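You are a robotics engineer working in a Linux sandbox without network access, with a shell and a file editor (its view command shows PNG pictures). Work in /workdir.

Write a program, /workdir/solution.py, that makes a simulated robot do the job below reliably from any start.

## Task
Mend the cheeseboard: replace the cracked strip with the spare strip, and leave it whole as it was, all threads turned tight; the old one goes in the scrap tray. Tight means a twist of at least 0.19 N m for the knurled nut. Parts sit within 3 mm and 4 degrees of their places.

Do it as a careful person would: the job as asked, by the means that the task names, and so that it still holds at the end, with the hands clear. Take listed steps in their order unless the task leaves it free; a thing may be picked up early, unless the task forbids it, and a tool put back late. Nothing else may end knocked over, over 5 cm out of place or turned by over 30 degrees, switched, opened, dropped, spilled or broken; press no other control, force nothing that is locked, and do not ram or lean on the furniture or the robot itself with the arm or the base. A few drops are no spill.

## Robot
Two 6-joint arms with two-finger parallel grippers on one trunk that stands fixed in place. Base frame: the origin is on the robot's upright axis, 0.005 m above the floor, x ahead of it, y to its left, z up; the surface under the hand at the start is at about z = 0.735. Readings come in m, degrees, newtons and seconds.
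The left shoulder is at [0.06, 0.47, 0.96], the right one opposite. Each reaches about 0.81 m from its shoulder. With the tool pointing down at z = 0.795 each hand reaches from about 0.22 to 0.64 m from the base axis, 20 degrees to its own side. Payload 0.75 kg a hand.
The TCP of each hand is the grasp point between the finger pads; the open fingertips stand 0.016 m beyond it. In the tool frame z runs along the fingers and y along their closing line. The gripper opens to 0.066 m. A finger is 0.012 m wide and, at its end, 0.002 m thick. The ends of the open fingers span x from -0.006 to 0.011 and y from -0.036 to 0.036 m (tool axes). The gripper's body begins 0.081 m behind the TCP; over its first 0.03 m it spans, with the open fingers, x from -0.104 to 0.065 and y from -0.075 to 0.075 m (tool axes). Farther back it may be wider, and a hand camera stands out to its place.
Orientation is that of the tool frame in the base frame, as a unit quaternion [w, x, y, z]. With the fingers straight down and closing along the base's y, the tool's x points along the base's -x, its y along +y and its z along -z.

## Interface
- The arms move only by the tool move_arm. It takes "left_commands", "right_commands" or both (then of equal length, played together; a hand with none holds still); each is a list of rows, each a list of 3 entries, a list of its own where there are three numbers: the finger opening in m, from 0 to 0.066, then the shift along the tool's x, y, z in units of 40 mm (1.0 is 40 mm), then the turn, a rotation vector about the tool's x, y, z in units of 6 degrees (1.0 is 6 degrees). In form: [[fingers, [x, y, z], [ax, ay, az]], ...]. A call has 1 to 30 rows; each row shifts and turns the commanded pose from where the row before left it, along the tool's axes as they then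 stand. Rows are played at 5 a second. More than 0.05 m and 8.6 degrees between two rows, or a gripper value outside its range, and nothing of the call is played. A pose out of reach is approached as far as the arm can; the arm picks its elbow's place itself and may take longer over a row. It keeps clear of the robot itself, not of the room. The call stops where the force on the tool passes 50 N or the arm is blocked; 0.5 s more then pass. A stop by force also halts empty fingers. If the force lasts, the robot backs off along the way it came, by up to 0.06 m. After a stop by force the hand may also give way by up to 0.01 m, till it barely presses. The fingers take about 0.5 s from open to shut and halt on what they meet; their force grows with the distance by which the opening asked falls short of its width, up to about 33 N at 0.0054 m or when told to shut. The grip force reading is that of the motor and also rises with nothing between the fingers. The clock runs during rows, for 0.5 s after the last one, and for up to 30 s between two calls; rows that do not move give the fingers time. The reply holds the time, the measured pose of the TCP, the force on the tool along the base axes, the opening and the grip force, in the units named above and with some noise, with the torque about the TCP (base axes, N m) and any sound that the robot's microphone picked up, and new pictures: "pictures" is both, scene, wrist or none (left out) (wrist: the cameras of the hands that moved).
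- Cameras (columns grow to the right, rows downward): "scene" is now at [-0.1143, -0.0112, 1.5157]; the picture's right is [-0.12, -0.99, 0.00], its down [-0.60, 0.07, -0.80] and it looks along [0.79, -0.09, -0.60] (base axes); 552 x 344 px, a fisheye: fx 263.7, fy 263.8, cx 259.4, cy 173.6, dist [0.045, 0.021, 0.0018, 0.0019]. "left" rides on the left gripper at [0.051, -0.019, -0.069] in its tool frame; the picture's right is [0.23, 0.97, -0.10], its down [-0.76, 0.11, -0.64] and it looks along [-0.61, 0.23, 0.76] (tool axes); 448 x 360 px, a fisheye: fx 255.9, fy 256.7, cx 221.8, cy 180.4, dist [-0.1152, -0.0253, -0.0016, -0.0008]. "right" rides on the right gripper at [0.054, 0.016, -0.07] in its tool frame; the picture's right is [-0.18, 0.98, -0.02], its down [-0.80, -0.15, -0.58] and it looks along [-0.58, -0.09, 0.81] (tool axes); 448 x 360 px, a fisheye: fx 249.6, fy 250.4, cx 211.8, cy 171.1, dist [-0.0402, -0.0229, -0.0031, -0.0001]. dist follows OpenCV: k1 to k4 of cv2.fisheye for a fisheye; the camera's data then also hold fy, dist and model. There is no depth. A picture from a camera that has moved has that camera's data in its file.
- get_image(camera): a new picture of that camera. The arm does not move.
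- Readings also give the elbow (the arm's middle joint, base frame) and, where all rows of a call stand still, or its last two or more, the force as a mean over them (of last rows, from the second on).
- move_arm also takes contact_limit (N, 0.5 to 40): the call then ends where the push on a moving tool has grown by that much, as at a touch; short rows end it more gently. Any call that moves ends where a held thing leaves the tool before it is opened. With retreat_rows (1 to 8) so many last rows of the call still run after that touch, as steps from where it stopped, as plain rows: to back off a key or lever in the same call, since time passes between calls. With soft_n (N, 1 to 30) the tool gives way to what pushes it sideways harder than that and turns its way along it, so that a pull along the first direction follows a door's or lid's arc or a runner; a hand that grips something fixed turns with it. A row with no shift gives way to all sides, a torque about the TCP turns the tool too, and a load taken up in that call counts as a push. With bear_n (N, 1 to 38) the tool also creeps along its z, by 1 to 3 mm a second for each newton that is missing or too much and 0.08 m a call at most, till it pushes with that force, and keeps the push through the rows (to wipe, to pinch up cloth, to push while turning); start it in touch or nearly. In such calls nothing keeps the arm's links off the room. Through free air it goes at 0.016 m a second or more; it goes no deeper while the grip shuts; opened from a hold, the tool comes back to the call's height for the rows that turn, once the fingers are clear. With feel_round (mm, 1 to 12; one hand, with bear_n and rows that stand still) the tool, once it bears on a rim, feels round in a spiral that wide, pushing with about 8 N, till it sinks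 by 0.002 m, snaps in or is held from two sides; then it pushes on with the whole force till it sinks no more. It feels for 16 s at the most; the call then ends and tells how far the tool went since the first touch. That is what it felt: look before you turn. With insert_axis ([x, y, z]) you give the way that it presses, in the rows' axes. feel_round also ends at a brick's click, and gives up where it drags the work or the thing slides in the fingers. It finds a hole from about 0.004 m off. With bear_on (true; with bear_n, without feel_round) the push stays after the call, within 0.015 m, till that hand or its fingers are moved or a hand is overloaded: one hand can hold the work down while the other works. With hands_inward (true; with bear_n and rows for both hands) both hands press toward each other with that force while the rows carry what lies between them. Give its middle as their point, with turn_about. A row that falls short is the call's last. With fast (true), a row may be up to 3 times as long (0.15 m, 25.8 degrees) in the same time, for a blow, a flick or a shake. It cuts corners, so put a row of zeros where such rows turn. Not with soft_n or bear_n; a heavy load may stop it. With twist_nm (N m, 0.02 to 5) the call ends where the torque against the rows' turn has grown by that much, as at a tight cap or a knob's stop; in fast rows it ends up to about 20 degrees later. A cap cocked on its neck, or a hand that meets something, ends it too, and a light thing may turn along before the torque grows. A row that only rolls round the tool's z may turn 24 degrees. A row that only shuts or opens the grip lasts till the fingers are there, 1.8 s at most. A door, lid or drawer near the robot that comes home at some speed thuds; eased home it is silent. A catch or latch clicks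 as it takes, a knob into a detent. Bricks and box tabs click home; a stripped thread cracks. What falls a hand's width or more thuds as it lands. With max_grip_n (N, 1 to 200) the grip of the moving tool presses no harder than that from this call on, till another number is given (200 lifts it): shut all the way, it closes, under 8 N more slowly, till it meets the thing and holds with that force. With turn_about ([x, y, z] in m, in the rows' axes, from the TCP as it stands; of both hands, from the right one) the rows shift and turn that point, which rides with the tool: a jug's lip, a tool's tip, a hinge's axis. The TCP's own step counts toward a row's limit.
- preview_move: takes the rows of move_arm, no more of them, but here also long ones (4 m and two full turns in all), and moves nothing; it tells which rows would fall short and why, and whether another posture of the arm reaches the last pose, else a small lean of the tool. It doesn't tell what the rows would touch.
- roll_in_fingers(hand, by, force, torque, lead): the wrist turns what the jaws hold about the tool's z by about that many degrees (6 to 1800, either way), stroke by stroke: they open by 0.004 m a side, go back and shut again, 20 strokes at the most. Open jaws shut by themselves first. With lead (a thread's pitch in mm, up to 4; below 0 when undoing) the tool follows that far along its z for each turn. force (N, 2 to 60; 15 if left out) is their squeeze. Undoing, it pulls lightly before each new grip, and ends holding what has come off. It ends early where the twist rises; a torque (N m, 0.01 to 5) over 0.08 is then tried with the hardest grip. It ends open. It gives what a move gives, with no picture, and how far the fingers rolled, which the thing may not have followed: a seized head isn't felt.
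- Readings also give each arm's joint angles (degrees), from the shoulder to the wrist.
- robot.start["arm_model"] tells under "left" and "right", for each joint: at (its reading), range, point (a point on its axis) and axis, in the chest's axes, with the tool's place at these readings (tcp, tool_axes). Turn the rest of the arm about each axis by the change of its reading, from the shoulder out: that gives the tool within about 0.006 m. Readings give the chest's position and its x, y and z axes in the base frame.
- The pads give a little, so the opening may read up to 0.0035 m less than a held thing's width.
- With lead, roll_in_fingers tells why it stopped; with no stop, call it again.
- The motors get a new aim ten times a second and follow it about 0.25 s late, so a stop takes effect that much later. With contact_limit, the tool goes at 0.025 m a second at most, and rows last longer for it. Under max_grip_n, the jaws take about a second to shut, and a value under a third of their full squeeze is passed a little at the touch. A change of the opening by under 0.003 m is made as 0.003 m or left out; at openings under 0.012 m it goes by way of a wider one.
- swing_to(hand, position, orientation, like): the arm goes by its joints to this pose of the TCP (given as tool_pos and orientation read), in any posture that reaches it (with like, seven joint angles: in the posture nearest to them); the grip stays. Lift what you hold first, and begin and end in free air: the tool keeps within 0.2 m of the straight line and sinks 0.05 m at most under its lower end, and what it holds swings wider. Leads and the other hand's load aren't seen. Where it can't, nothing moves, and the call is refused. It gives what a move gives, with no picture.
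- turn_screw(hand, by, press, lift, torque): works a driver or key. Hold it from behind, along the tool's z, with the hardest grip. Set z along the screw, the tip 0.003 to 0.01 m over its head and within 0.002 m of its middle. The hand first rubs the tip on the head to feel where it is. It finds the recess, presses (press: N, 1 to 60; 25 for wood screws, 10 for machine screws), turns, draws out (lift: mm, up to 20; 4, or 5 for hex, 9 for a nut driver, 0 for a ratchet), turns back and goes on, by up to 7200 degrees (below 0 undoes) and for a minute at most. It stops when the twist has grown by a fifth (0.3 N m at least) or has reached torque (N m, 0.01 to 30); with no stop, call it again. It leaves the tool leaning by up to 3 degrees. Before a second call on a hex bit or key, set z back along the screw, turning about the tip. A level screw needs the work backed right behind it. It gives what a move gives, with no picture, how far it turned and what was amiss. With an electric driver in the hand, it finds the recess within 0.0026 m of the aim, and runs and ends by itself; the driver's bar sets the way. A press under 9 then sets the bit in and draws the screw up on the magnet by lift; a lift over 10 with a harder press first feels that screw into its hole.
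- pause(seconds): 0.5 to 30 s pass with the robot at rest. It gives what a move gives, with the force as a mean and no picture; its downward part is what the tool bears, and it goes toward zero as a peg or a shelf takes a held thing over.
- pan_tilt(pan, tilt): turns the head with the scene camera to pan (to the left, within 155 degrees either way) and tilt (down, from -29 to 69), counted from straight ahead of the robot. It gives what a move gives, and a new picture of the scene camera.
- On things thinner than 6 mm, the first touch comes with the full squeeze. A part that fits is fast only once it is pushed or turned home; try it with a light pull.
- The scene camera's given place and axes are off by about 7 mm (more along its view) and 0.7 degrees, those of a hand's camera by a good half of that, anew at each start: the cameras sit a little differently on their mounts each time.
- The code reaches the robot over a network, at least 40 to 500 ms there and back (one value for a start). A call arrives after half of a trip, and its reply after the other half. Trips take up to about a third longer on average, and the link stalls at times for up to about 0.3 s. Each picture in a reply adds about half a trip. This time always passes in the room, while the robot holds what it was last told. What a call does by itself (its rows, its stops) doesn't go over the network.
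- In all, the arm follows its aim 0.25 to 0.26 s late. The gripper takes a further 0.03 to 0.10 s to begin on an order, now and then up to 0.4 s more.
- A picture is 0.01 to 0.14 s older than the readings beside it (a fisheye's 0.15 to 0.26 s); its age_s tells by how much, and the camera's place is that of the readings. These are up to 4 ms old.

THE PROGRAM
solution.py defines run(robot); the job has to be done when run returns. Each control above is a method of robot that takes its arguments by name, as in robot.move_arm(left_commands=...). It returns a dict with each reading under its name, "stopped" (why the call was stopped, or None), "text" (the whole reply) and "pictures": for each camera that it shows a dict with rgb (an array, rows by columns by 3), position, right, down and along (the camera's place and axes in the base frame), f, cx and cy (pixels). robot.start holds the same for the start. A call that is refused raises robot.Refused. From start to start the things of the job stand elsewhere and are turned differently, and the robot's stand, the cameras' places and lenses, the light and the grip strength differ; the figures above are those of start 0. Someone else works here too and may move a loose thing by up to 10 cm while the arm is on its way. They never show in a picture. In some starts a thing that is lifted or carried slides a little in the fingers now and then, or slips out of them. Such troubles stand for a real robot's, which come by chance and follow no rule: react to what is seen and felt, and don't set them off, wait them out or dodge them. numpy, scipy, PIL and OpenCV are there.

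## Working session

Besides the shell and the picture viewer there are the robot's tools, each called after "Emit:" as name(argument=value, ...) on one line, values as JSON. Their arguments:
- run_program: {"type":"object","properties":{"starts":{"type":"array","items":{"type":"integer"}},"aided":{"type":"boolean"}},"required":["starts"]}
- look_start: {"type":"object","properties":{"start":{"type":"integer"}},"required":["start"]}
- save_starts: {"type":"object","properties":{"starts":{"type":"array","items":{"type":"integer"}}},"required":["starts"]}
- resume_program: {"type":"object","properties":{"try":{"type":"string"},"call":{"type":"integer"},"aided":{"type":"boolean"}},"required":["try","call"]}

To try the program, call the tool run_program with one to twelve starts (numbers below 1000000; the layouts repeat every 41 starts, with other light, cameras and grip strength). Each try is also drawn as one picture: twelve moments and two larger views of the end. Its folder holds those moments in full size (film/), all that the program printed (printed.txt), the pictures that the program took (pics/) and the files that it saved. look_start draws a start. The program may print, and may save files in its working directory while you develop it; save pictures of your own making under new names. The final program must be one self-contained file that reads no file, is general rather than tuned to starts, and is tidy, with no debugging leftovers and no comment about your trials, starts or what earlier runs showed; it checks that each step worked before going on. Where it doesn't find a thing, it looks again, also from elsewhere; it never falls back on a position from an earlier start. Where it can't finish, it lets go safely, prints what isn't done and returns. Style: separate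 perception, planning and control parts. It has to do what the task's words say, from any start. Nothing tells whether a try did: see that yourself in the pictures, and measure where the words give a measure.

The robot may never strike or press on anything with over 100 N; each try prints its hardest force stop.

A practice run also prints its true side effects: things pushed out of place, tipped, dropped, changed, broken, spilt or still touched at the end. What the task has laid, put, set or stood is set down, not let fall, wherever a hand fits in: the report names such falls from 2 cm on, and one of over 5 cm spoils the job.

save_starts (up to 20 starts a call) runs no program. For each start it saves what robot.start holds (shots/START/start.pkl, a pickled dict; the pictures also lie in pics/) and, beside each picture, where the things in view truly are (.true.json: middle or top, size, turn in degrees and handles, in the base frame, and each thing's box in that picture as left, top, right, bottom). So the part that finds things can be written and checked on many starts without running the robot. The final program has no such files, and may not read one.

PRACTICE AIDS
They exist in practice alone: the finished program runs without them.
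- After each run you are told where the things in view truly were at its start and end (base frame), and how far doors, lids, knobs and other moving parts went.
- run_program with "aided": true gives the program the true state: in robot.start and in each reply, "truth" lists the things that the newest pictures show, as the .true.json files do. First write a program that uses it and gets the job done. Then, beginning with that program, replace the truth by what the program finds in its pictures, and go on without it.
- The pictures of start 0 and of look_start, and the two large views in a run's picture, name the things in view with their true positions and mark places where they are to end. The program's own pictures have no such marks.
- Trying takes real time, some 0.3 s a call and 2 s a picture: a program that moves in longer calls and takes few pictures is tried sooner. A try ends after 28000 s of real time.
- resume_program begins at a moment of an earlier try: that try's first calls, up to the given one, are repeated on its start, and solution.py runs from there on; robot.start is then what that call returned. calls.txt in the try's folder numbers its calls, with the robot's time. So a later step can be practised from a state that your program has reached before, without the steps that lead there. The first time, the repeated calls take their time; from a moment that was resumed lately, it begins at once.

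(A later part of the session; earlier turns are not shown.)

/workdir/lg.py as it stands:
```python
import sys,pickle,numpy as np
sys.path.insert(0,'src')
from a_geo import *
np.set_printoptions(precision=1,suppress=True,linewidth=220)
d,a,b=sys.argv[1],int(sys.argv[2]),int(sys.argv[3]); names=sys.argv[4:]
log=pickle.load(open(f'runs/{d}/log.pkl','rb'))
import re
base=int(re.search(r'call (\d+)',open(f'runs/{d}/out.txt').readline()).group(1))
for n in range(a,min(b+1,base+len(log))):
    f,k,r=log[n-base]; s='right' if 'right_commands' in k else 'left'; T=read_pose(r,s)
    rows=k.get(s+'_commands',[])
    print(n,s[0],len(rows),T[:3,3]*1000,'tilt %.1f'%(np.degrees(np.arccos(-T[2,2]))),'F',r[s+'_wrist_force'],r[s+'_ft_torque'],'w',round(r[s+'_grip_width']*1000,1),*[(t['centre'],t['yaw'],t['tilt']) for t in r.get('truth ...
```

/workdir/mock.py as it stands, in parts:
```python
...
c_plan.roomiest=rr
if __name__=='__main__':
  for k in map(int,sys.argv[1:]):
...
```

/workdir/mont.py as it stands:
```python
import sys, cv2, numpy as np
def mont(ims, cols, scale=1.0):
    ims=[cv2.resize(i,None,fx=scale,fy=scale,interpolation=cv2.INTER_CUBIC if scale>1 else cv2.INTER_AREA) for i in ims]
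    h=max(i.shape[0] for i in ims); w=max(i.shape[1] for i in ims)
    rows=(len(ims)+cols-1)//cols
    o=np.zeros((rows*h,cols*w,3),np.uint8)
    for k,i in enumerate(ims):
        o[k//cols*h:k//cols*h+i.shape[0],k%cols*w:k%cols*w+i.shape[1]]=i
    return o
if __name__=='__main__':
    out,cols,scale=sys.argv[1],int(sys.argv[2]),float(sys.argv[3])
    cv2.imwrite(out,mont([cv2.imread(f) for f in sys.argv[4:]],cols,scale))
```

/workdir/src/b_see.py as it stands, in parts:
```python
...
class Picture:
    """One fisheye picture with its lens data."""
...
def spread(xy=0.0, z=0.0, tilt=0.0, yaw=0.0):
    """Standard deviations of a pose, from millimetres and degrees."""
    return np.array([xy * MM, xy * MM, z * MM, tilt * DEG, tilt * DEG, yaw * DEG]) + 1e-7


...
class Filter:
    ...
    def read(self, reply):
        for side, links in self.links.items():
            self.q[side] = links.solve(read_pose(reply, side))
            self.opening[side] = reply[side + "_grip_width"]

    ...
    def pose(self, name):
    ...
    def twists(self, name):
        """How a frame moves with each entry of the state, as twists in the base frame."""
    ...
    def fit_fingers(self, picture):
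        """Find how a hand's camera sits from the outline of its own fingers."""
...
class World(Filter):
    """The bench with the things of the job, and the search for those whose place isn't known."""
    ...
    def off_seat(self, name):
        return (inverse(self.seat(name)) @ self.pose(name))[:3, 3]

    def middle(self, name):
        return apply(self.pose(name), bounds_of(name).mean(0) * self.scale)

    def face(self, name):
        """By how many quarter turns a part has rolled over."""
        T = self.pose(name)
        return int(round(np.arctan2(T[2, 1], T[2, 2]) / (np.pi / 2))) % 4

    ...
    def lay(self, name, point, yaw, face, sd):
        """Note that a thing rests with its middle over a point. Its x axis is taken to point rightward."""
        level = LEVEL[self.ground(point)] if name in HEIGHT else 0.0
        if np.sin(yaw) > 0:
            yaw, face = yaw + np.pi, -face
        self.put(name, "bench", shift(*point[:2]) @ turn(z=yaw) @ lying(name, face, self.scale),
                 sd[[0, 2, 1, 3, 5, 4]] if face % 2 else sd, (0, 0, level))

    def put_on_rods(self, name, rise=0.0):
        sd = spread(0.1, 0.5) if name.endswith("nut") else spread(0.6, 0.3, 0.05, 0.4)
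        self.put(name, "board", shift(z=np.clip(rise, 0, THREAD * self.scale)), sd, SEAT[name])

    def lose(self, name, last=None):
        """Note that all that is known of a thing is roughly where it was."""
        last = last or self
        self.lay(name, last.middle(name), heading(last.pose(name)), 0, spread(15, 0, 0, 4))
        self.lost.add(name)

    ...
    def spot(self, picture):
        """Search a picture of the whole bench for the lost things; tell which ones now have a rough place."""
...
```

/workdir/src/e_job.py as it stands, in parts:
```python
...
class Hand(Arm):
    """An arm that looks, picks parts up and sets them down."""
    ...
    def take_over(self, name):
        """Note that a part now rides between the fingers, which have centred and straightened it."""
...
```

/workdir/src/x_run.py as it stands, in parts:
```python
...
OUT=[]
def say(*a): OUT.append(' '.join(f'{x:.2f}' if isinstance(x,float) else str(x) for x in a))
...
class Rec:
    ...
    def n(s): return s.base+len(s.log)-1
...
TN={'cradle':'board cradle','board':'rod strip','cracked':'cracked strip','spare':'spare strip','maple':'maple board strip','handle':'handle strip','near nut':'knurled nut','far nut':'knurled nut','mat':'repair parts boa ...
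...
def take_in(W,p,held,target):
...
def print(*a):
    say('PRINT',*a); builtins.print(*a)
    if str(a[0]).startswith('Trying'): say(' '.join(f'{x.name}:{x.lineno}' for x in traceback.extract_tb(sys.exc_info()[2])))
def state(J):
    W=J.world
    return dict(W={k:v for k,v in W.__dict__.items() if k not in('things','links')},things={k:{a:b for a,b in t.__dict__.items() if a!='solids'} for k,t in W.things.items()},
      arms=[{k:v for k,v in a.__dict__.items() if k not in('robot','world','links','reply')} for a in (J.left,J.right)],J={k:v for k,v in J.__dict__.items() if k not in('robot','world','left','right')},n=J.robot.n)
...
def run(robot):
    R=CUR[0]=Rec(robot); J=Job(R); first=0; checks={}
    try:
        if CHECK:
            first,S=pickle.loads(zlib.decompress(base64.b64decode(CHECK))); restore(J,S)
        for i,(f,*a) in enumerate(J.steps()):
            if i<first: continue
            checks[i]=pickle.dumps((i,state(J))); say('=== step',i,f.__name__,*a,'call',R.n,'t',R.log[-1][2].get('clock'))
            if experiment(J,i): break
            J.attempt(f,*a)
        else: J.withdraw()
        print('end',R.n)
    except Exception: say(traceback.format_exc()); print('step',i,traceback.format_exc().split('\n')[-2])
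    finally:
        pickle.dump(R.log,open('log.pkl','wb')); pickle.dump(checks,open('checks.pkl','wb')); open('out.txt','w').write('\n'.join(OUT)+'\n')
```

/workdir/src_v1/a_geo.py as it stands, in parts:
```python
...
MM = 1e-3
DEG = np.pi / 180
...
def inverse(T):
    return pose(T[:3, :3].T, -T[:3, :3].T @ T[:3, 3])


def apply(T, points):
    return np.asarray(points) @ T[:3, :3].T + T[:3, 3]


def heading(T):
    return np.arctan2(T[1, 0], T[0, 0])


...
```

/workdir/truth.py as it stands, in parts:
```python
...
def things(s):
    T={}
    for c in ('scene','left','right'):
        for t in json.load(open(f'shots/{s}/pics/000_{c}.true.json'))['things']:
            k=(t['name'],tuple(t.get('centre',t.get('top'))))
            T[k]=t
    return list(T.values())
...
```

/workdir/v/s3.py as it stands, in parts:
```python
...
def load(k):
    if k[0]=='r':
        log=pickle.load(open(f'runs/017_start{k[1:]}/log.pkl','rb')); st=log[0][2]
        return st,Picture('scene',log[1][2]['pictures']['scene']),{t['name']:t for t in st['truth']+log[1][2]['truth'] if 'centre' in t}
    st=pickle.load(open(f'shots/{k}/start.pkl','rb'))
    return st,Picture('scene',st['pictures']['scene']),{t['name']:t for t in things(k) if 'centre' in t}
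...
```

```bash
cd /workdir && python3 - <<'E'
import pickle,cv2
log=pickle.load(open('runs/022_start9/log.pkl','rb')); cv2.imwrite('v/s9.png',log[3][2]['pictures']['scene']['rgb'][...,::-1])
E
python3 mont.py v/a.png 3 0.6 runs/022_start76/o015.jpg runs/022_start76/o216.jpg runs/022_start76/o223.jpg runs/022_start9/o012.jpg runs/022_start9/o014.jpg v/s9.png; grep -n -i -B6 -A12 'slipped\|Trying' runs/022_start5/out.txt | cut -c1-170 | grep -v 'truth cracked' | head -90
```

```text
135-   find right tray True moved [-17.87 -63.56   0.1 ] yaw -107 face 0 support 0.60 scale 1.011
136-253 t 600 lookr 2.5s tray tray:0.60 cracke:0.75 | hold [   9.4     0.08  -10.64  -39.28    0.03 -175.58]
138-   find right tray True moved [-11.   -41.51   0.04] yaw -107 face 0 support 0.36 scale 1.011
139-255 t 605 lookr 2.1s tray tray:0.36 cracke:0.77 | hold [   9.41    0.09  -10.68  -39.48    0.06 -175.55]
141:PRINT Trying again, as things keep moving under the right hand.
142-attempt:1731 scrap:1668 set_down:1348 approach:1277
143-   find right tray False moved [0. 0. 0.] yaw -107 face 0  scale 1.011
144-258 t 611 lookr 2.2s tray cracke:0.77 | hold [   9.73    0.08  -11.07  -39.16    0.1  -175.59]
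146:PRINT Trying again, as the tray is not where it was.
147-attempt:1731 scrap:1668 set_down:1348 approach:1275 look:1247 take_in:1806 take_in:904
148-   find right tray False moved [0. 0. 0.] yaw -107 face 0  scale 1.011
149-261 t 617 lookr 1.2s tray cracke:0.72 | hold [   9.46    0.1   -11.01  -39.13    0.27 -175.58]
151-   find right tray True moved [ 39.29 179.14   0.  ] yaw -106 face 0 support 0.55 scale 1.011
152-263 t 622 lookr 2.3s tray tray:0.55 cracke:0.85 | hold [   9.21    0.12  -10.78  -39.07    0.34 -175.55]
154-   find right tray False moved [0. 0. 0.] yaw -106 face 0  scale 1.011
155-265 t 630 lookr 2.7s tray cracke:0.64 | hold [   9.48    0.12  -11.21  -38.81    0.45 -175.68]
157:PRINT Trying again, as the tray is not where it was.
158-attempt:1731 scrap:1668 set_down:1348 approach:1275 look:1247 take_in:1806 take_in:904
159-   find right tray False moved [0. 0. 0.] yaw -106 face 0  scale 1.011
160-269 t 643 lookr 1.8s tray cracke:0.80 | hold [   9.23    0.12  -11.    -38.82    0.58 -175.66]
162-   find right tray True moved [14.65 32.39 -0.01] yaw -106 face 0 support 0.73 scale 1.011
163-271 t 649 lookr 2.6s tray tray:0.73 cradle:0.30 cracke:0.78 | hold [   9.23    0.14  -10.91  -39.05    0.58 -175.6 ]
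165-   find right tray True moved [ 3.75  8.64 -0.15] yaw -107 face 0 support 0.58 scale 1.011
166-273 t 656 lookr 2.8s tray tray:0.58 cracke:0.69 | hold [   9.36    0.14  -11.15  -38.62    0.57 -175.72]
168-281 t 669 lookr 0.3s  tray:0.54 cradle:0.38 cracke:0.77 
169-=== step 6 fit_strip spare call 281 t 669.00
--
203-318 t 754 lookl 0.1s maple mat:0.58 maple:0.84 handle:0.77 
204-321 t 759 lookl 0.1s  maple:0.69 handle:0.74 
205-324 t 763 lookl 0.3s  maple:0.68 handle:0.79 | hold [  4.57   0.04 -13.39  -0.61 -11.91   0.76]
206-      truth maple d[-4. -5. -0.] tilt1 yaw-94.0
207-   STOP 325 stopped in row 8 (left hand): the held thing left the tool; the commanded pose is now the measured one
208-   TEXT 325 ['stopped in row 8 (left hand): the held thing left the tool; the commanded pose is now the measured one']
209:PRINT Trying again, as the maple slipped out.
210-attempt:1731 fit_strip:1692 enter_rods:1399 approach:1274 travel:1262 expect:1257 check_grip:1254
211-   find left maple True moved [-2.6  37.82  9.01] yaw -95 face 0 support 0.77 scale 1.011
212-329 t 771 lookl 10.5s maple cradle:0.59 mat:0.43 maple:0.77 handle:0.72 far nu:0.80 
213-      truth spare d[-8. -9. -1.] tilt0 yaw-94.0
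214-331 t 784 lookl 0.1s maple cradle:0.44 mat:0.41 maple:0.84 handle:0.71 
215-333 t 786 lookl 0.1s maple cradle:0.38 mat:0.39 maple:0.72 handle:0.74 
216-335 t 790 lookl 0.1s  cradle:0.34 mat:0.46 maple:0.70 handle:0.65 
217-338 t 793 lookl 0.5s  cradle:0.36 mat:0.45 maple:0.73 handle:0.71 | hold [  5.36   0.11 -12.2   -0.09 -12.49   0.27]
218-      truth maple d[-5. -6. -1.] tilt0 yaw-95.0
219-   find left cradle True moved [ 0.   -0.1   0.02] yaw -95 face 0 support 0.50 scale 1.011
220-340 t 799 lookl 5.1s cradle cradle:0.50 maple:0.54 | hold [  5.     0.11 -12.73  -0.09 -12.45   0.25]
221-      truth spare d[-9. -9. -1.] tilt0 yaw-94.0 maple d[-9. -8. -1.] tilt0 yaw-93.0
```

View /workdir/v/a.png

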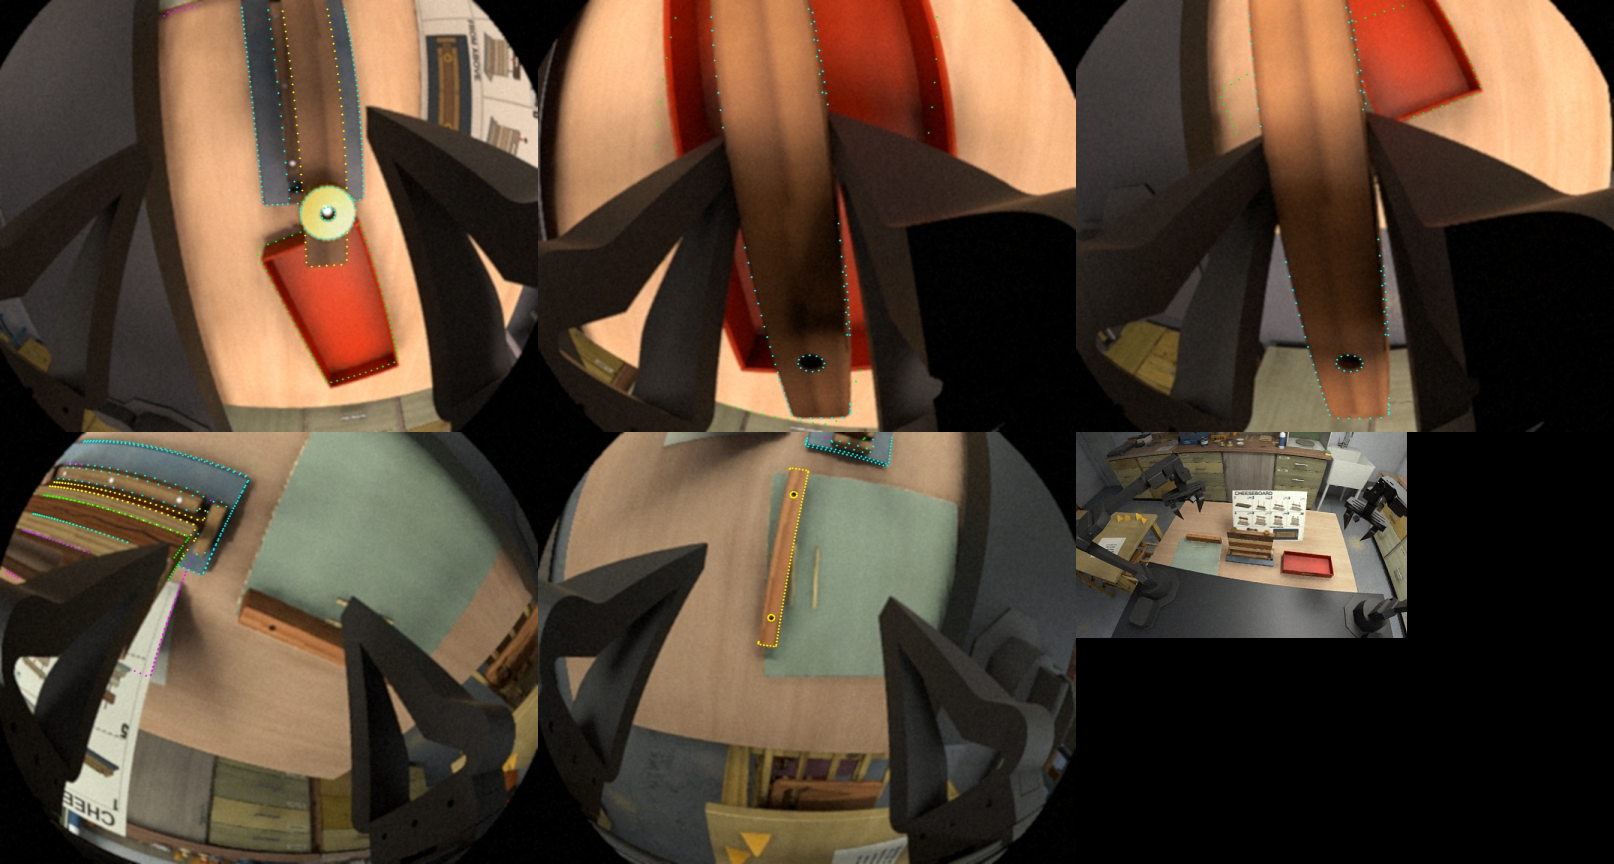

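```bash
cd /workdir && cat > v/s7.py <<'E'
import sys; sys.path.insert(0,'.')
import numpy as np
from truth import things
for k in range(0,40,3):
    t={x['name']:x for x in things(k) if 'centre' in x}
    s=t['handle strip']['size'][0]/.22
    print(k,round(s,3),*[(n[:6],(np.array(t[n]['size'])/s*1000).round(1)) for n in ('scrap tray','repair parts board','board cradle','leaflet') if n in t])
print([x for x in things(0) if 'tray' in x['name']])
E
python3 v/s7.py; grep -n -i -B8 -A12 'slipped' runs/022_start4/out.txt | cut -c1-190; python3 lg.py 022_start5 323 329 maple
```

```text
0 0.941 ('scrap ', array([270. , 120.1,  40.4])) ('repair', array([280.6, 280.6,  14.9])) ('board ', array([260.4, 115.8,  34. ]))
3 1.068 ('scrap ', array([269.6, 119.8,  40.3])) ('repair', array([279.9, 279.9,  15. ])) ('board ', array([260.3, 116.1,  33.7])) ('leafle', array([393.2, 180.7, 248.1]))
6 0.991 ('scrap ', array([269.4, 120.1,  40.4])) ('repair', array([279.5, 279.5,  15.1])) ('board ', array([259.4, 116.1,  34.3]))
9 1.018 ('scrap ', array([270.1, 119.8,  40.3])) ('repair', array([279.9, 279.9,  14.7])) ('board ', array([259.3, 115.9,  34.4])) ('leafle', array([412.5, 189.6, 260.3]))
12 0.945 ('scrap ', array([269.7, 120.6,  40.2])) ('repair', array([280.3, 280.3,  14.8])) ('board ', array([260.2, 116.3,  33.8]))
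15 1.055 ('scrap ', array([270.3, 120.4,  39.8])) ('repair', array([279.7, 279.7,  15.2])) ('board ', array([259.8, 115.7,  34.1]))
18 1.0 ('scrap ', array([270., 120.,  40.])) ('repair', array([280., 280.,  15.])) ('board ', array([260., 116.,  34.])) ('leafle', array([420., 193., 265.]))
21 0.982 ('scrap ', array([270.9, 120.2,  39.7])) ('board ', array([260.7, 116.1,  33.6]))
24 1.041 ('scrap ', array([270. , 120.1,  40.3])) ('repair', array([279.6, 279.6,  15.4])) ('board ', array([260.3, 116.2,  33.6]))
27 1.009 ('scrap ', array([269.5, 119.9,  39.6])) ('repair', array([279.5, 279.5,  14.9])) ('board ', array([259.6, 115.9,  33.7])) ('leafle', array([416.2, 191.3, 262.6]))
30 1.036 ('scrap ', array([269.2, 119.6,  39.6])) ('repair', array([279.8, 279.8,  15.4])) ('board ', array([259.6, 115.8,  33.8]))
33 1.05 ('scrap ', array([269.5, 120. ,  40. ])) ('board ', array([260. , 116.2,  34.3]))
36 0.995 ('scrap ', array([269.2, 119.5,  40.2])) ('board ', array([259.2, 115.5,  34.2]))
39 0.955 ('scrap ', array([269.2, 119.4,  39.8])) ('repair', array([279.7, 279.7,  14.7])) ('board ', array([259.8, 116.3,  33.5])) ('leafle', array([440. , 202.2, 277.6]))
[{'name': 'scrap tray', 'top': [0.37, -0.196, 0.739], 'size': [0.245, 0.104], 'yaw': -96.0}, {'name': 'scrap tray', 'centre': [0.37, -0.196, 0.754], 'size': [0.254, 0.113, 0.038], 'yaw': -96.0, 'tilt': 0, 'foot_top_z': [0.735, 0.773], 'box': [66, 73, 228, 149]}]
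58-193 t 518 lookl 0.2s cradle cradle:0.66 mat:0.57 near n:0.54 far nu:0.37 
59-195 t 522 lookl 0.1s  cradle:0.53 mat:0.57 near n:0.30 far nu:0.34 
60-199 t 530 lookl 0.5s  cradle:0.82 handle:0.79 | hold [  3.99   0.19  -9.59  -0.35 -12.49   0.03]
61-      truth handle d[-1. -2. -2.] tilt1 yaw-90.0
62-201 t 538 lookl 0.5s  mat:0.74 spare:0.82 handle:0.80 far nu:0.64 | hold [  3.92   0.22  -9.46  -0.37 -11.78   0.03]
63-      truth handle d[ 1. -0. -1.] tilt2 yaw-90.0
64-   STOP 202 stopped in row 9 (left hand): the held thing left the tool; the commanded pose is now the measured one
65-   TEXT 202 ['stopped in row 9 (left hand): the held thing left the tool; the commanded pose is now the measured one']
66:PRINT Trying again, as the handle slipped out.
67-attempt:1731 set_aside:1642 park:1629 set_down:1350 expect:1257 check_grip:1254
68-   find left handle True moved [ 0.09 -0.97  0.35] yaw -90 face 0 support 0.71 scale 1.025
69-207 t 549 lookl 11.4s handle cradle:0.65 mat:0.72 spare:0.78 handle:0.71 near n:0.77 far nu:0.77 
70-209 t 563 lookl 0.2s handle mat:0.72 spare:0.85 handle:0.79 near n:0.83 far nu:0.77 
71-211 t 566 lookl 0.2s handle mat:0.72 spare:0.87 handle:0.79 near n:0.84 far nu:0.69 
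72-213 t 570 lookl 0.1s  mat:0.62 spare:0.86 handle:0.81 near n:0.50 far nu:0.72 
73-216 t 573 lookl 0.5s  mat:0.71 spare:0.81 handle:0.81 | hold [-10.29   0.18  -9.08  -0.24 -24.74  -0.08]
74-      truth handle d[ 2. -1. -1.] tilt0 yaw-90.0
75-218 t 576 lookl 0.5s  mat:0.70 spare:0.85 handle:0.81 far nu:0.73 | hold [-10.12   0.2   -8.91  -0.19 -24.77  -0.09]
76-      truth handle d[ 3. -0. -0.] tilt1 yaw-90.0
77-225 t 588 lookl 0.2s  mat:0.73 spare:0.86 handle:0.72 near n:0.82 far nu:0.76 
78-=== step 4 set_aside maple call 225 t 587.80
323 l 4 [312.9 403.3 782.8] tilt 9.5 F [-0.2, -0.1, -6.4] [0.02, -0.18, 0.05] w 21.7
324 l 1 [312.9 403.3 782.8] tilt 9.5 F [-0.4, -0.7, -6.6] [0.02, -0.22, 0.07] w 21.7 ([0.422, 0.109, 0.806], -94.0, 0) ([0.316, 0.4, 0.772], -94.0, 1)
325 l 21 [318.2 265.6 878.3] tilt 9.3 F [-2.2, 1.4, -1.3] [-0.09, -0.15, 0.01] w 0.0
326 l 1 [317.9 265.7 878.3] tilt 9.3 F [-2.0, 0.6, -1.7] [-0.11, -0.13, 0.01] w 40.0
327 r 1 [ 284.8 -308.5 1111.9] tilt 1.2 F [-1.3, -0.7, -1.6] [0.05, -0.08, -0.04] w 39.7
328 l 9 [ 322.2  281.1 1028.8] tilt 17.0 F [0.0, -0.7, -4.1] [0.02, -0.2, 0.07] w 63.9
329 l 1 [ 322.2  281.1 1029.1] tilt 17.1 F [0.4, -1.4, -3.4] [0.0, -0.16, 0.06] w 63.9 ([0.422, 0.109, 0.806], -94.0, 0) ([0.315, 0.301, 0.757], -94.0, 0)
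```

```bash
cd /workdir && python3 mont.py v/a.png 2 0.9 runs/022_start76/o005.jpg runs/022_start76/o015.jpg runs/022_start5/o281.jpg runs/022_start5/o271.jpg
```

```text
(no output)
```

View /workdir/v/a.png

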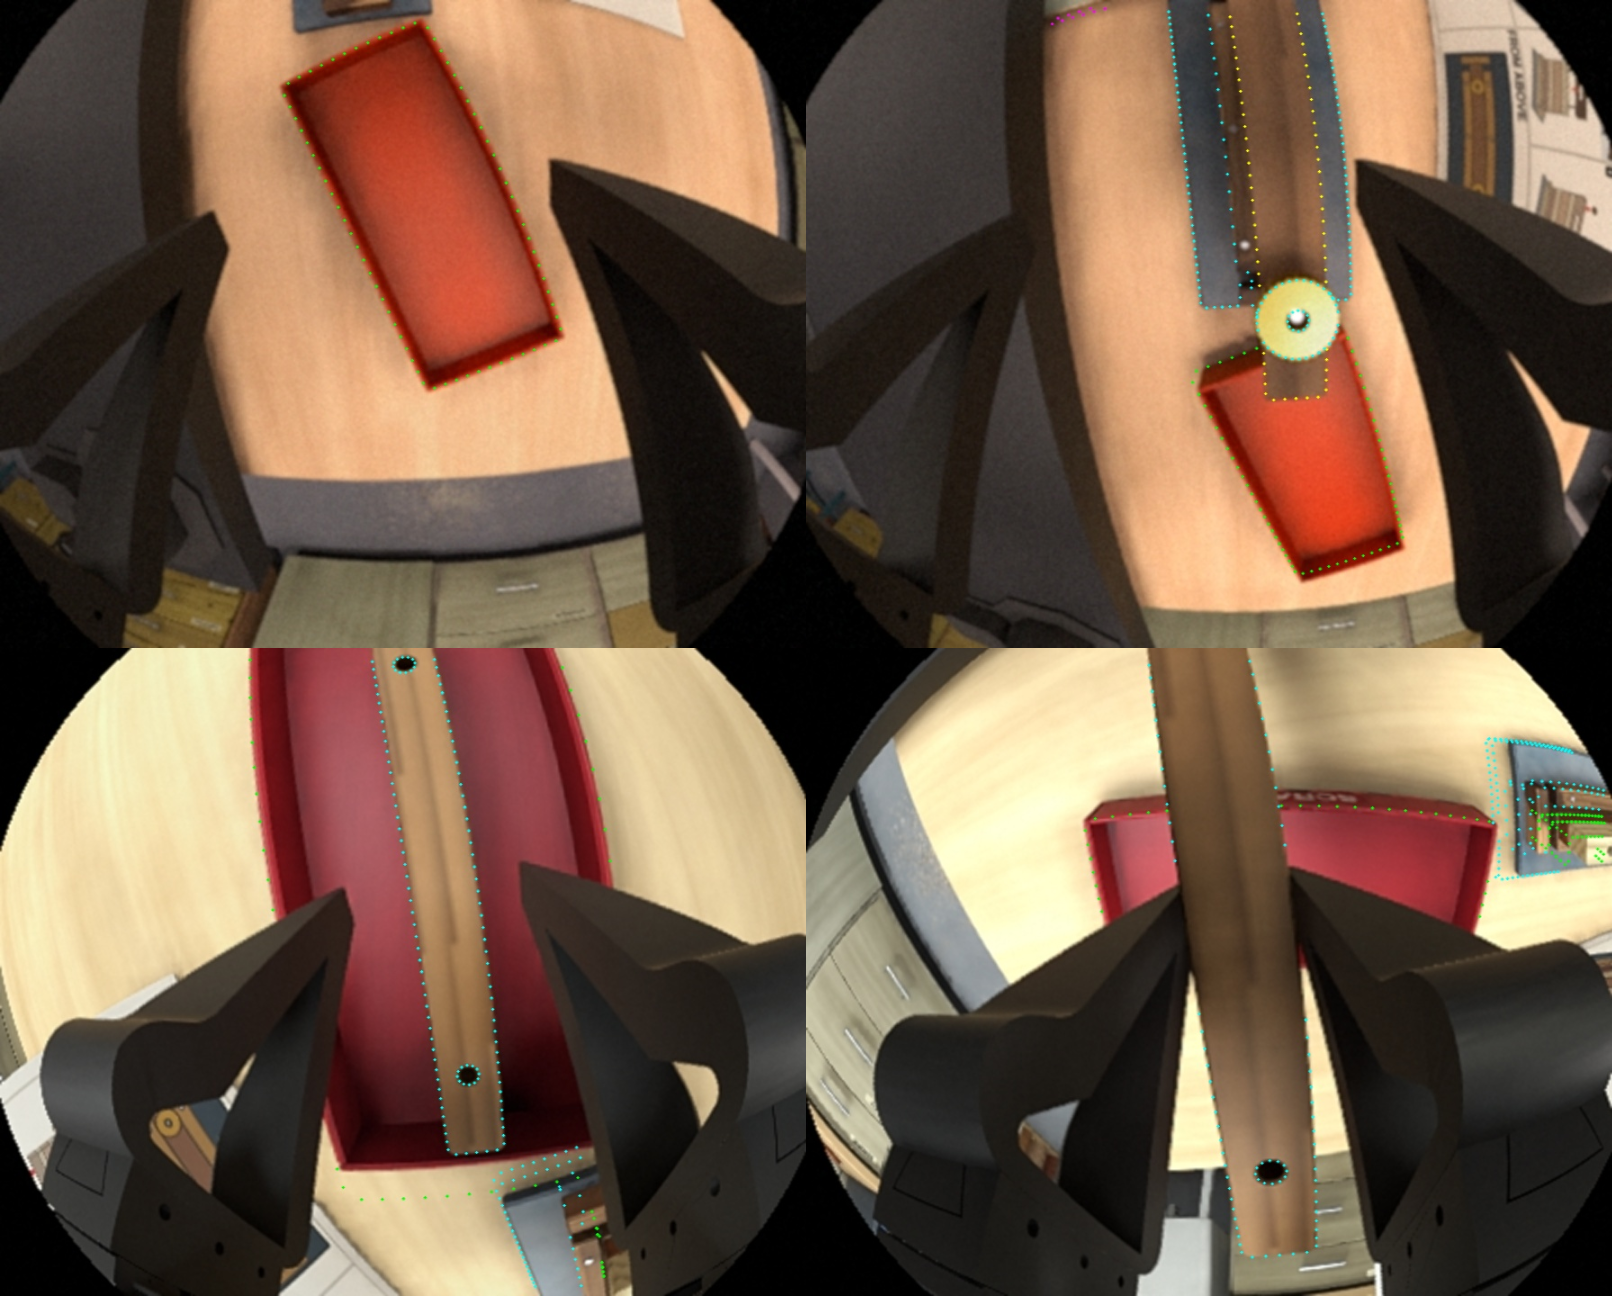

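```bash
cd /workdir && python3 - <<'E'
def sub(f,a,b):
    s=open(f).read(); assert s.count(a)==1,(f,a,s.count(a)); open(f,'w').write(s.replace(a,b))
X='src/x_run.py'
sub(X,"def state(J):",'''EV=[]; DEPTH_=[0]
def _rec(cls,name,args):
    f=getattr(cls,name)
    def g(s,*a,**k):
        if not DEPTH_[0] and CUR[0] is not None: EV.append((CUR[0].n,name,args(s,*a,**k)))
        DEPTH_[0]+=1
        try: return f(s,*a,**k)
        finally: DEPTH_[0]-=1
    setattr(cls,name,g)
_rec(World,'take_in',lambda s,p,h,t:(p.camera,h,t)); _rec(World,'spot',lambda s,p:()); _rec(World,'lay',lambda s,n,*a:(n,)); _rec(World,'lose',lambda s,n:(n,))
_rec(World,'put_on_rods',lambda s,n,rise=None:(n,None if rise is None else rise-s.off_seat(n)[2])); _rec(Hand,'take_over',lambda s,n:(n,s.side))
def state(J):''')
sub(X,"pickle.dump(checks,","pickle.dump(EV,open('events.pkl','wb')); pickle.dump(checks,")
E
cat > replay.py <<'E'
"""re-run the job on logged replies (same code) to get the event list"""
import sys,os; sys.path.insert(0,'src')
import x_run,pickle
d=sys.argv[1]; log=pickle.load(open(f'runs/{d}/log.pkl','rb'))
class R:
    class Refused(Exception): pass
    start=log[0][2]; i=0
    def __getattr__(s,n):
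        def f(**k):
            s.i+=1; assert log[s.i][0]==n and set(k)==set(log[s.i][1]),s.i
            return log[s.i][2]
        return f
os.makedirs(f'v/rp_{d}',exist_ok=True); os.chdir(f'v/rp_{d}'); x_run.run(R()); os.system(f'cp events.pkl ../../runs/{d}/; cd ..; rm -r rp_{d}')
E
export OMP_NUM_THREADS=1; (python3 replay.py 022_start5; python3 replay.py 022_start9) & (python3 replay.py 022_start4; python3 replay.py 022_start76); wait; df -h . | tail -1; du -sh runs
```

```text
Trying again, as the handle slipped out.
The near nut is tight, at 0.44 N m.
The far nut is tight, at 0.51 N m.
end 600
Trying again, as things keep moving under the right hand.
Trying again, as the tray is not where it was.
Trying again, as the tray is not where it was.
Trying again, as the maple slipped out.
The near nut is tight, at 0.41 N m.
The far nut is tight, at 0.42 N m.
end 587
Trying again, as the tray is not where it was.
Trying again, as the tray is not where it was.
Trying again, as the tray is not where it was.
Trying again, as the tray is not where it was.
Trying again, as the tray is not where it was.
step 5 a_geo.Trouble: the tray is not where it was
Trying again, as there is no room for the maple.
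Trying again, as there is no room for the maple.
Trying again, as there is no room for the maple.
Trying again, as there is no room for the maple.
Trying again, as there is no room for the maple.
step 4 a_geo.Trouble: there is no room for the maple
/dev/vda        252G  3.2G   79G   4% /
1.5G	runs
```

```bash
cd /workdir && cat > v/ev.py <<'E'
"""replay the World events of a run with the current perception code: RUN LAST [-o a,b,c overlays]"""
import sys,os; sys.path.insert(0,'src'); sys.path.insert(0,'.')
import x_run
from x_run import *
import builtins
def replay(d,last=9999,hook=None,first_print=0):
    log=pickle.load(open(f'runs/{d}/log.pkl','rb')); ev=pickle.load(open(f'runs/{d}/events.pkl','rb'))
    W=World(log[0][2]); cal=set()
    class R: start=log[0][2]
    CUR[0]=R; os.makedirs(f'v/{d}',exist_ok=True); os.chdir(f'v/{d}')
    tr={t['name']:t for _,_,r in log[:40][::-1] for t in r.get('truth') or [] if 'centre' in t}
    S=tr['handle strip']['size'][0]/.22 if tr else 0; Z=tr['scrap tray']['foot_top_z'][0] if tr else 0
    for n,op,a in ev:
        if n>last: break
        r=log[n][2]; W.read(r); R.log=log[:n+1]; R.n=n
        tr.update({t['name']:t for t in r.get('truth') or [] if 'centre' in t})
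        if op=='spot': W.spot(Picture('scene',r['pictures']['scene']))
        elif op=='take_in':
            c,held,tg=a; p=Picture(c,r['pictures'][c])
            if c not in cal: W.fit_fingers(p); cal.add(c)
            if hook: hook(n,W,p,held,tg)
            if tg:
                P=W.middle(tg); a0=apply(inverse(W.pose(c)),P); J=W.twists(tg)-W.twists(c); J=J[:3]+np.cross(J[3:].T,P).T; sd=np.sqrt(np.diag(J@W.cov@J.T))
            try: W.take_in(p,held,tg)
            except Trouble as e: say('TROUBLE',e)
            if tg:
                inn=W.pose(c)[:3,:3]@(apply(inverse(W.pose(c)),W.middle(tg))-a0)
                say('        inn',(inn/MM).round(1),'sd',(sd/MM).round(1),'s %.3f(%.3f) z %.1f'%(W.scale-S,np.sqrt(W.cov[0,0]),(W['bench'][0]-Z)/MM),*[f"{k[:2]}{((W.middle(k)-tr[TN[k]]['centre'])[:2]/MM).round()}" for k in ('tray','cradle','mat') if TN[k] in tr],(W[c+' zero']/DEG).round(1))
        elif op=='lay': k=a[0]; W.lay(k,W.middle(k),heading(W.pose(k)),W.face(k),spread(1,.5,.2,.7))
        elif op=='lose': W.lose(a[0]); W.fallen.add(a[0])
        elif op=='put_on_rods': W.put_on_rods(a[0],0 if a[1] is None else a[1]+W.off_seat(a[0])[2])
        elif op=='take_over': Hand(R,W,a[1]).take_over(a[0])
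    os.chdir('../..'); return W
if __name__=='__main__':
    replay(sys.argv[1],int(sys.argv[2])); open(f'v/{sys.argv[1]}/out.txt','w').write('\n'.join(OUT)+'\n')
E
export OMP_NUM_THREADS=1; python3 v/ev.py 022_start5 254 & python3 v/ev.py 022_start76 217; wait; for s in 5 76; do grep -v truth v/022_start$s/out.txt | grep -B1 ' inn' | grep -v '^--' | sed 's/| hold.*//' | cut -c1-150; done
```

```text
5 t 38 lookr 0.8s tray tray:0.94 
        inn [-8.3 14.5  0.8] sd [23.2 20.2 10.8] s -0.025(0.023) z 5.3 tr[-4.  1.] cr[ 2. -3.] ma[-6. -5.] [ 0.   0.   0.  -1.   0.2  0.5]
8 t 46 lookl 4.1s cradle cradle:0.64 
        inn [ 16.   14.3 -14.2] sd [22.7 21.1 11.1] s -0.002(0.017) z -2.3 tr[-10.  12.] cr[-12. -14.] ma[-6. -5.] [-0.2  0.1 -0.2 -4.3  0.9 -1.7]
10 t 54 lookl 1.6s mat cradle:0.56 mat:0.57 
        inn [  3.3 -10.1   2.9] sd [15.5 15.3  6.5] s -0.007(0.006) z 0.5 tr[-13.  14.] cr[-12. -13.] ma[ -4. -15.] [-0.2  0.   0.  -4.2  1.  -1.3]
12 t 58 lookl 6.3s spare cradle:0.46 mat:0.58 spare:0.59 
        inn [ -3.5 -14.    8.3] sd [15.2 15.4  2.4] s -0.004(0.005) z -0.7 tr[-12.  13.] cr[-11. -13.] ma[ -3. -13.] [-0.2  0.  -0.  -4.2  0.9 -1.3]
15 t 73 lookr 3.6s cradle tray:0.83 cradle:0.79 
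        inn [-4.6 20.1  0.2] sd [2.2 2.6 3.4] s 0.005(0.004) z -3.1 tr[-3. 14.] cr[-11.   7.] ma[-3. -8.] [ 0.7  0.  -0.8 -0.5  1.  -2. ]
18 t 84 lookl 5.0s cradle cradle:0.68 mat:0.59 spare:0.58 
        inn [  2.7 -16.6   0.7] sd [2.  1.4 1.7] s 0.004(0.003) z -0.4 tr[-2. 15.] cr[ -8. -10.] ma[-3. -8.] [ 0.3  0.5 -0.7 -3.9  1.7 -1.7]
20 t 92 lookl 0.2s cradle cradle:0.70 mat:0.60 spare:0.60 
        inn [ 0.5  0.  -0. ] sd [0.8 0.8 1.3] s 0.004(0.003) z -0.6 tr[-1. 14.] cr[ -7. -10.] ma[-3. -9.] [ 0.3  0.5 -0.7 -3.9  1.6 -1.7]
22 t 95 lookl 0.2s cradle cradle:0.74 mat:0.49 
        inn [ 1.  -1.4  0.5] sd [0.8 0.9 1.5] s 0.003(0.003) z -1.8 tr[-2. 15.] cr[ -7. -10.] ma[-2. -9.] [ 0.4  0.5 -0.4 -4.1  1.3 -1.4]
25 t 107 lookl 0.2s cradle cradle:0.71 mat:0.63 spare:0.59 
        inn [ 0.5 -0.1 -0.1] sd [0.9 0.7 1.1] s 0.003(0.003) z -2.9 tr[-1. 15.] cr[ -6. -10.] ma[-2. -9.] [ 0.4  0.6 -0.4 -4.   1.2 -1.4]
77 t 240 lookl 0.2s cradle tray:0.59 cradle:0.65 
        inn [-0.8  0.7 -0.9] sd [1.  0.9 1. ] s 0.001(0.002) z -2.1 tr[-4. 17.] cr[ -7. -10.] ma[-3. -9.] [ 0.3  0.7 -0.4 -4.   1.2 -1.5]
182 t 433 lookl 0.1s cradle cradle:0.59 mat:0.65 spare:0.56 near n:0.33 far nu:0.27 
        inn [-0.4 -0.1 -0.1] sd [0.9 0.9 0.7] s -0.000(0.001) z -2.0 tr[-5. 20.] cr[ -8. -10.] ma[ -4. -10.] [ 0.3  0.8  0.1 -4.1  1.2 -1.6]
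201 t 471 lookl 0.1s cradle cradle:0.65 mat:0.57 spare:0.51 handle:0.41 near n:0.26 
        inn [0.2 0.4 0.6] sd [0.7 0.7 0.5] s -0.001(0.001) z -1.5 tr[-5. 20.] cr[-8. -9.] ma[-4. -9.] [ 0.4  0.7  0.  -4.1  1.3 -1.5]
220 t 510 lookl 4.4s cradle cradle:0.52 mat:0.55 maple:0.60 handle:0.50 near n:0.33 
        inn [ 0.  -0.7  0.2] sd [0.7 0.8 0.6] s -0.002(0.001) z -1.0 tr[-6. 21.] cr[-9. -9.] ma[-4. -9.] [ 0.4  0.5 -0.1 -4.2  1.3 -1.5]
240 t 559 lookr 17.5s cracked cradle:0.39 cracke:0.74 
        inn [ 3.7 11.6  1. ] sd [1.2 1.3 0.9] s -0.003(0.001) z -0.3 tr[-5. 22.] cr[-8. -8.] ma[-4. -8.] [ 1.1 -0.1 -0.3 -0.5  0.6 -1.3]
242 t 578 lookr 0.2s cracked cradle:0.66 cracke:0.74 
        inn [0.2 0.1 0. ] sd [0.3 0.4 0.6] s -0.003(0.001) z -0.3 tr[-5. 22.] cr[-7. -8.] ma[-4. -8.] [ 1.1 -0.1 -0.2 -0.4  0.5 -1.2]
249 t 590 lookr 2.3s tray tray:0.53 cracke:0.75 
        inn [ -4.3 -39.9   0.1] sd [1.7 1.8 0.7] s -0.003(0.001) z -0.3 tr[-10. -18.] cr[-7. -8.] ma[-4. -8.] [ 1.1  0.1 -0.2 -0.5  0.6 -1.1]
251 t 595 lookr 2.6s tray tray:0.52 cracke:0.74 
        inn [-22.5 -76.7   0.3] sd [ 5.7 19.2  0.5] s -0.003(0.001) z -0.2 tr[-32. -95.] cr[-7. -8.] ma[-4. -8.] [ 1.1  0.1 -0.1 -0.5  0.6 -1.1]
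253 t 600 lookr 2.3s tray tray:0.60 cracke:0.75 
        inn [-17.4 -63.2   0.5] sd [1.  1.5 0.5] s -0.003(0.001) z -0.1 tr[ -50. -158.] cr[-7. -8.] ma[-4. -8.] [ 1.1  0.1  0.  -0.5  0.5 -1.1]
5 t 41 lookr 0.9s tray tray:0.90 
        inn [ -7.5 -21.7   2.3] sd [23.  20.5 10.9] s -0.042(0.024) z 7.8 tr[ 3. -7.] cr[-8.  8.] ma[45.  4.] [-0.  -0.  -0.  -0.6 -0.7 -0.5]
8 t 49 lookl 3.8s cradle cradle:0.65 
        inn [16.4  0.   0.9] sd [22.6 21.1 10.4] s -0.032(0.022) z 8.3 tr[ 3. -6.] cr[-8. -6.] ma[45.  4.] [-0.1  0.1  0.3 -2.6 -0.1  0.1]
10 t 58 lookl 1.3s mat cradle:0.67 mat:0.62 
        inn [-48.5  -8.9 -20.1] sd [15.5 15.8  8. ] s 0.022(0.010) z -10.1 tr[ 3. -7.] cr[-9. -6.] ma[-3. -6.] [-0.  -0.1  0.1 -2.8 -0.  -1.2]
12 t 62 lookl 4.9s spare cradle:0.58 mat:0.62 spare:0.71 
        inn [ 19.3 -12.8  12. ] sd [15.3 15.5  3.7] s 0.025(0.009) z -11.0 tr[ 3. -7.] cr[-8. -5.] ma[-4. -5.] [-0.  -0.1  0.  -2.6  0.  -1.4]
15 t 75 lookr 0.3s cradle tray:0.57 cradle:0.72 
        inn [15.9 -1.5  1.5] sd [8.9 8.5 4.8] s 0.038(0.005) z -14.8 tr[1. 2.] cr[ 1. -2.] ma[-3.  1.] [ 0.2 -0.2 -0.8  0.1 -0.2  0.3]
18 t 84 lookl 0.2s cradle cradle:0.72 mat:0.40 spare:0.57 
        inn [-0.9 -0.2  2.5] sd [1.3 1.2 2.1] s 0.034(0.004) z -11.2 tr[2. 2.] cr[ 3. -3.] ma[-1. -1.] [ 1.4  0.2 -0.6 -2.6  0.4 -1.3]
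20 t 88 lookl 0.2s cradle cradle:0.74 mat:0.28 
        inn [ 1.8 -0.9  1.6] sd [0.9 1.  1.8] s 0.031(0.004) z -12.7 tr[2. 3.] cr[ 3. -4.] ma[-0. -1.] [ 1.4  0.3 -0.2 -2.9 -0.2 -0.9]
23 t 100 lookl 0.2s cradle cradle:0.71 mat:0.51 spare:0.73 
        inn [-2.1 -0.   1. ] sd [0.9 0.7 1.4] s 0.029(0.003) z -13.0 tr[1. 3.] cr[ 2. -4.] ma[-1. -1.] [ 1.4  0.3 -0.2 -2.7 -0.4 -0.9]
87 t 273 lookl 0.2s cradle cradle:0.72 mat:0.50 spare:0.57 
        inn [-2.1  3.8 -1. ] sd [1.1 0.9 1.2] s 0.017(0.002) z -10.0 tr[-2.  9.] cr[ 1. -3.] ma[-2. -2.] [ 1.3  0.6  0.8 -2.8 -0.7 -0.8]
151 t 450 lookl 0.1s cradle cradle:0.69 spare:0.64 near n:0.51 far nu:0.30 
        inn [-0.5 -0.3 -0.8] sd [0.9 0.9 0.8] s 0.015(0.002) z -7.4 tr[-1. 11.] cr[ 1. -1.] ma[-3.  3.] [ 1.5  0.5  0.5 -2.7 -0.4 -0.9]
168 t 488 lookl 0.1s cradle cradle:0.69 spare:0.60 handle:0.70 near n:0.48 far nu:0.30 
        inn [-0.5 -0.3 -0.2] sd [0.8 0.9 0.6] s 0.013(0.002) z -6.3 tr[-1. 11.] cr[ 0. -0.] ma[-3.  3.] [ 1.4  0.4  0.7 -2.7 -0.3 -0.9]
186 t 532 lookl 0.2s cradle cradle:0.56 spare:0.63 maple:0.80 handle:0.69 near n:0.38 far nu:0.34 
        inn [ 0.3  0.4 -0.4] sd [0.7 0.9 0.6] s 0.010(0.001) z -5.3 tr[-2. 13.] cr[-0.  0.] ma[-3.  2.] [ 1.4  0.2  0.7 -2.7 -0.3 -0.9]
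205 t 582 lookr 0.2s cracked cracke:0.66 
        inn [3.2 1.5 1. ] sd [1.1 1.7 1.2] s 0.009(0.001) z -4.7 tr[-1. 13.] cr[0. 1.] ma[-3.  2.] [ 0.3  0.2 -0.3  0.4 -0.3  0.6]
207 t 585 lookr 0.1s cracked cracke:0.71 
        inn [-0.5 -0.2  0.4] sd [0.3 0.6 0.8] s 0.009(0.001) z -4.6 tr[-2. 13.] cr[0. 1.] ma[-3.  2.] [ 0.3  0.3 -0.4  0.4 -0.2  0.6]
TROUBLE the tray is not where it was
        inn [-0.1 -0.1 -0.2] sd [0.9 1.6 0.6] s 0.009(0.001) z -4.4 tr[-0. 14.] cr[0. 1.] ma[-3.  2.] [ 0.3  0.4 -0.1  0.3 -0.2  0.5]
```

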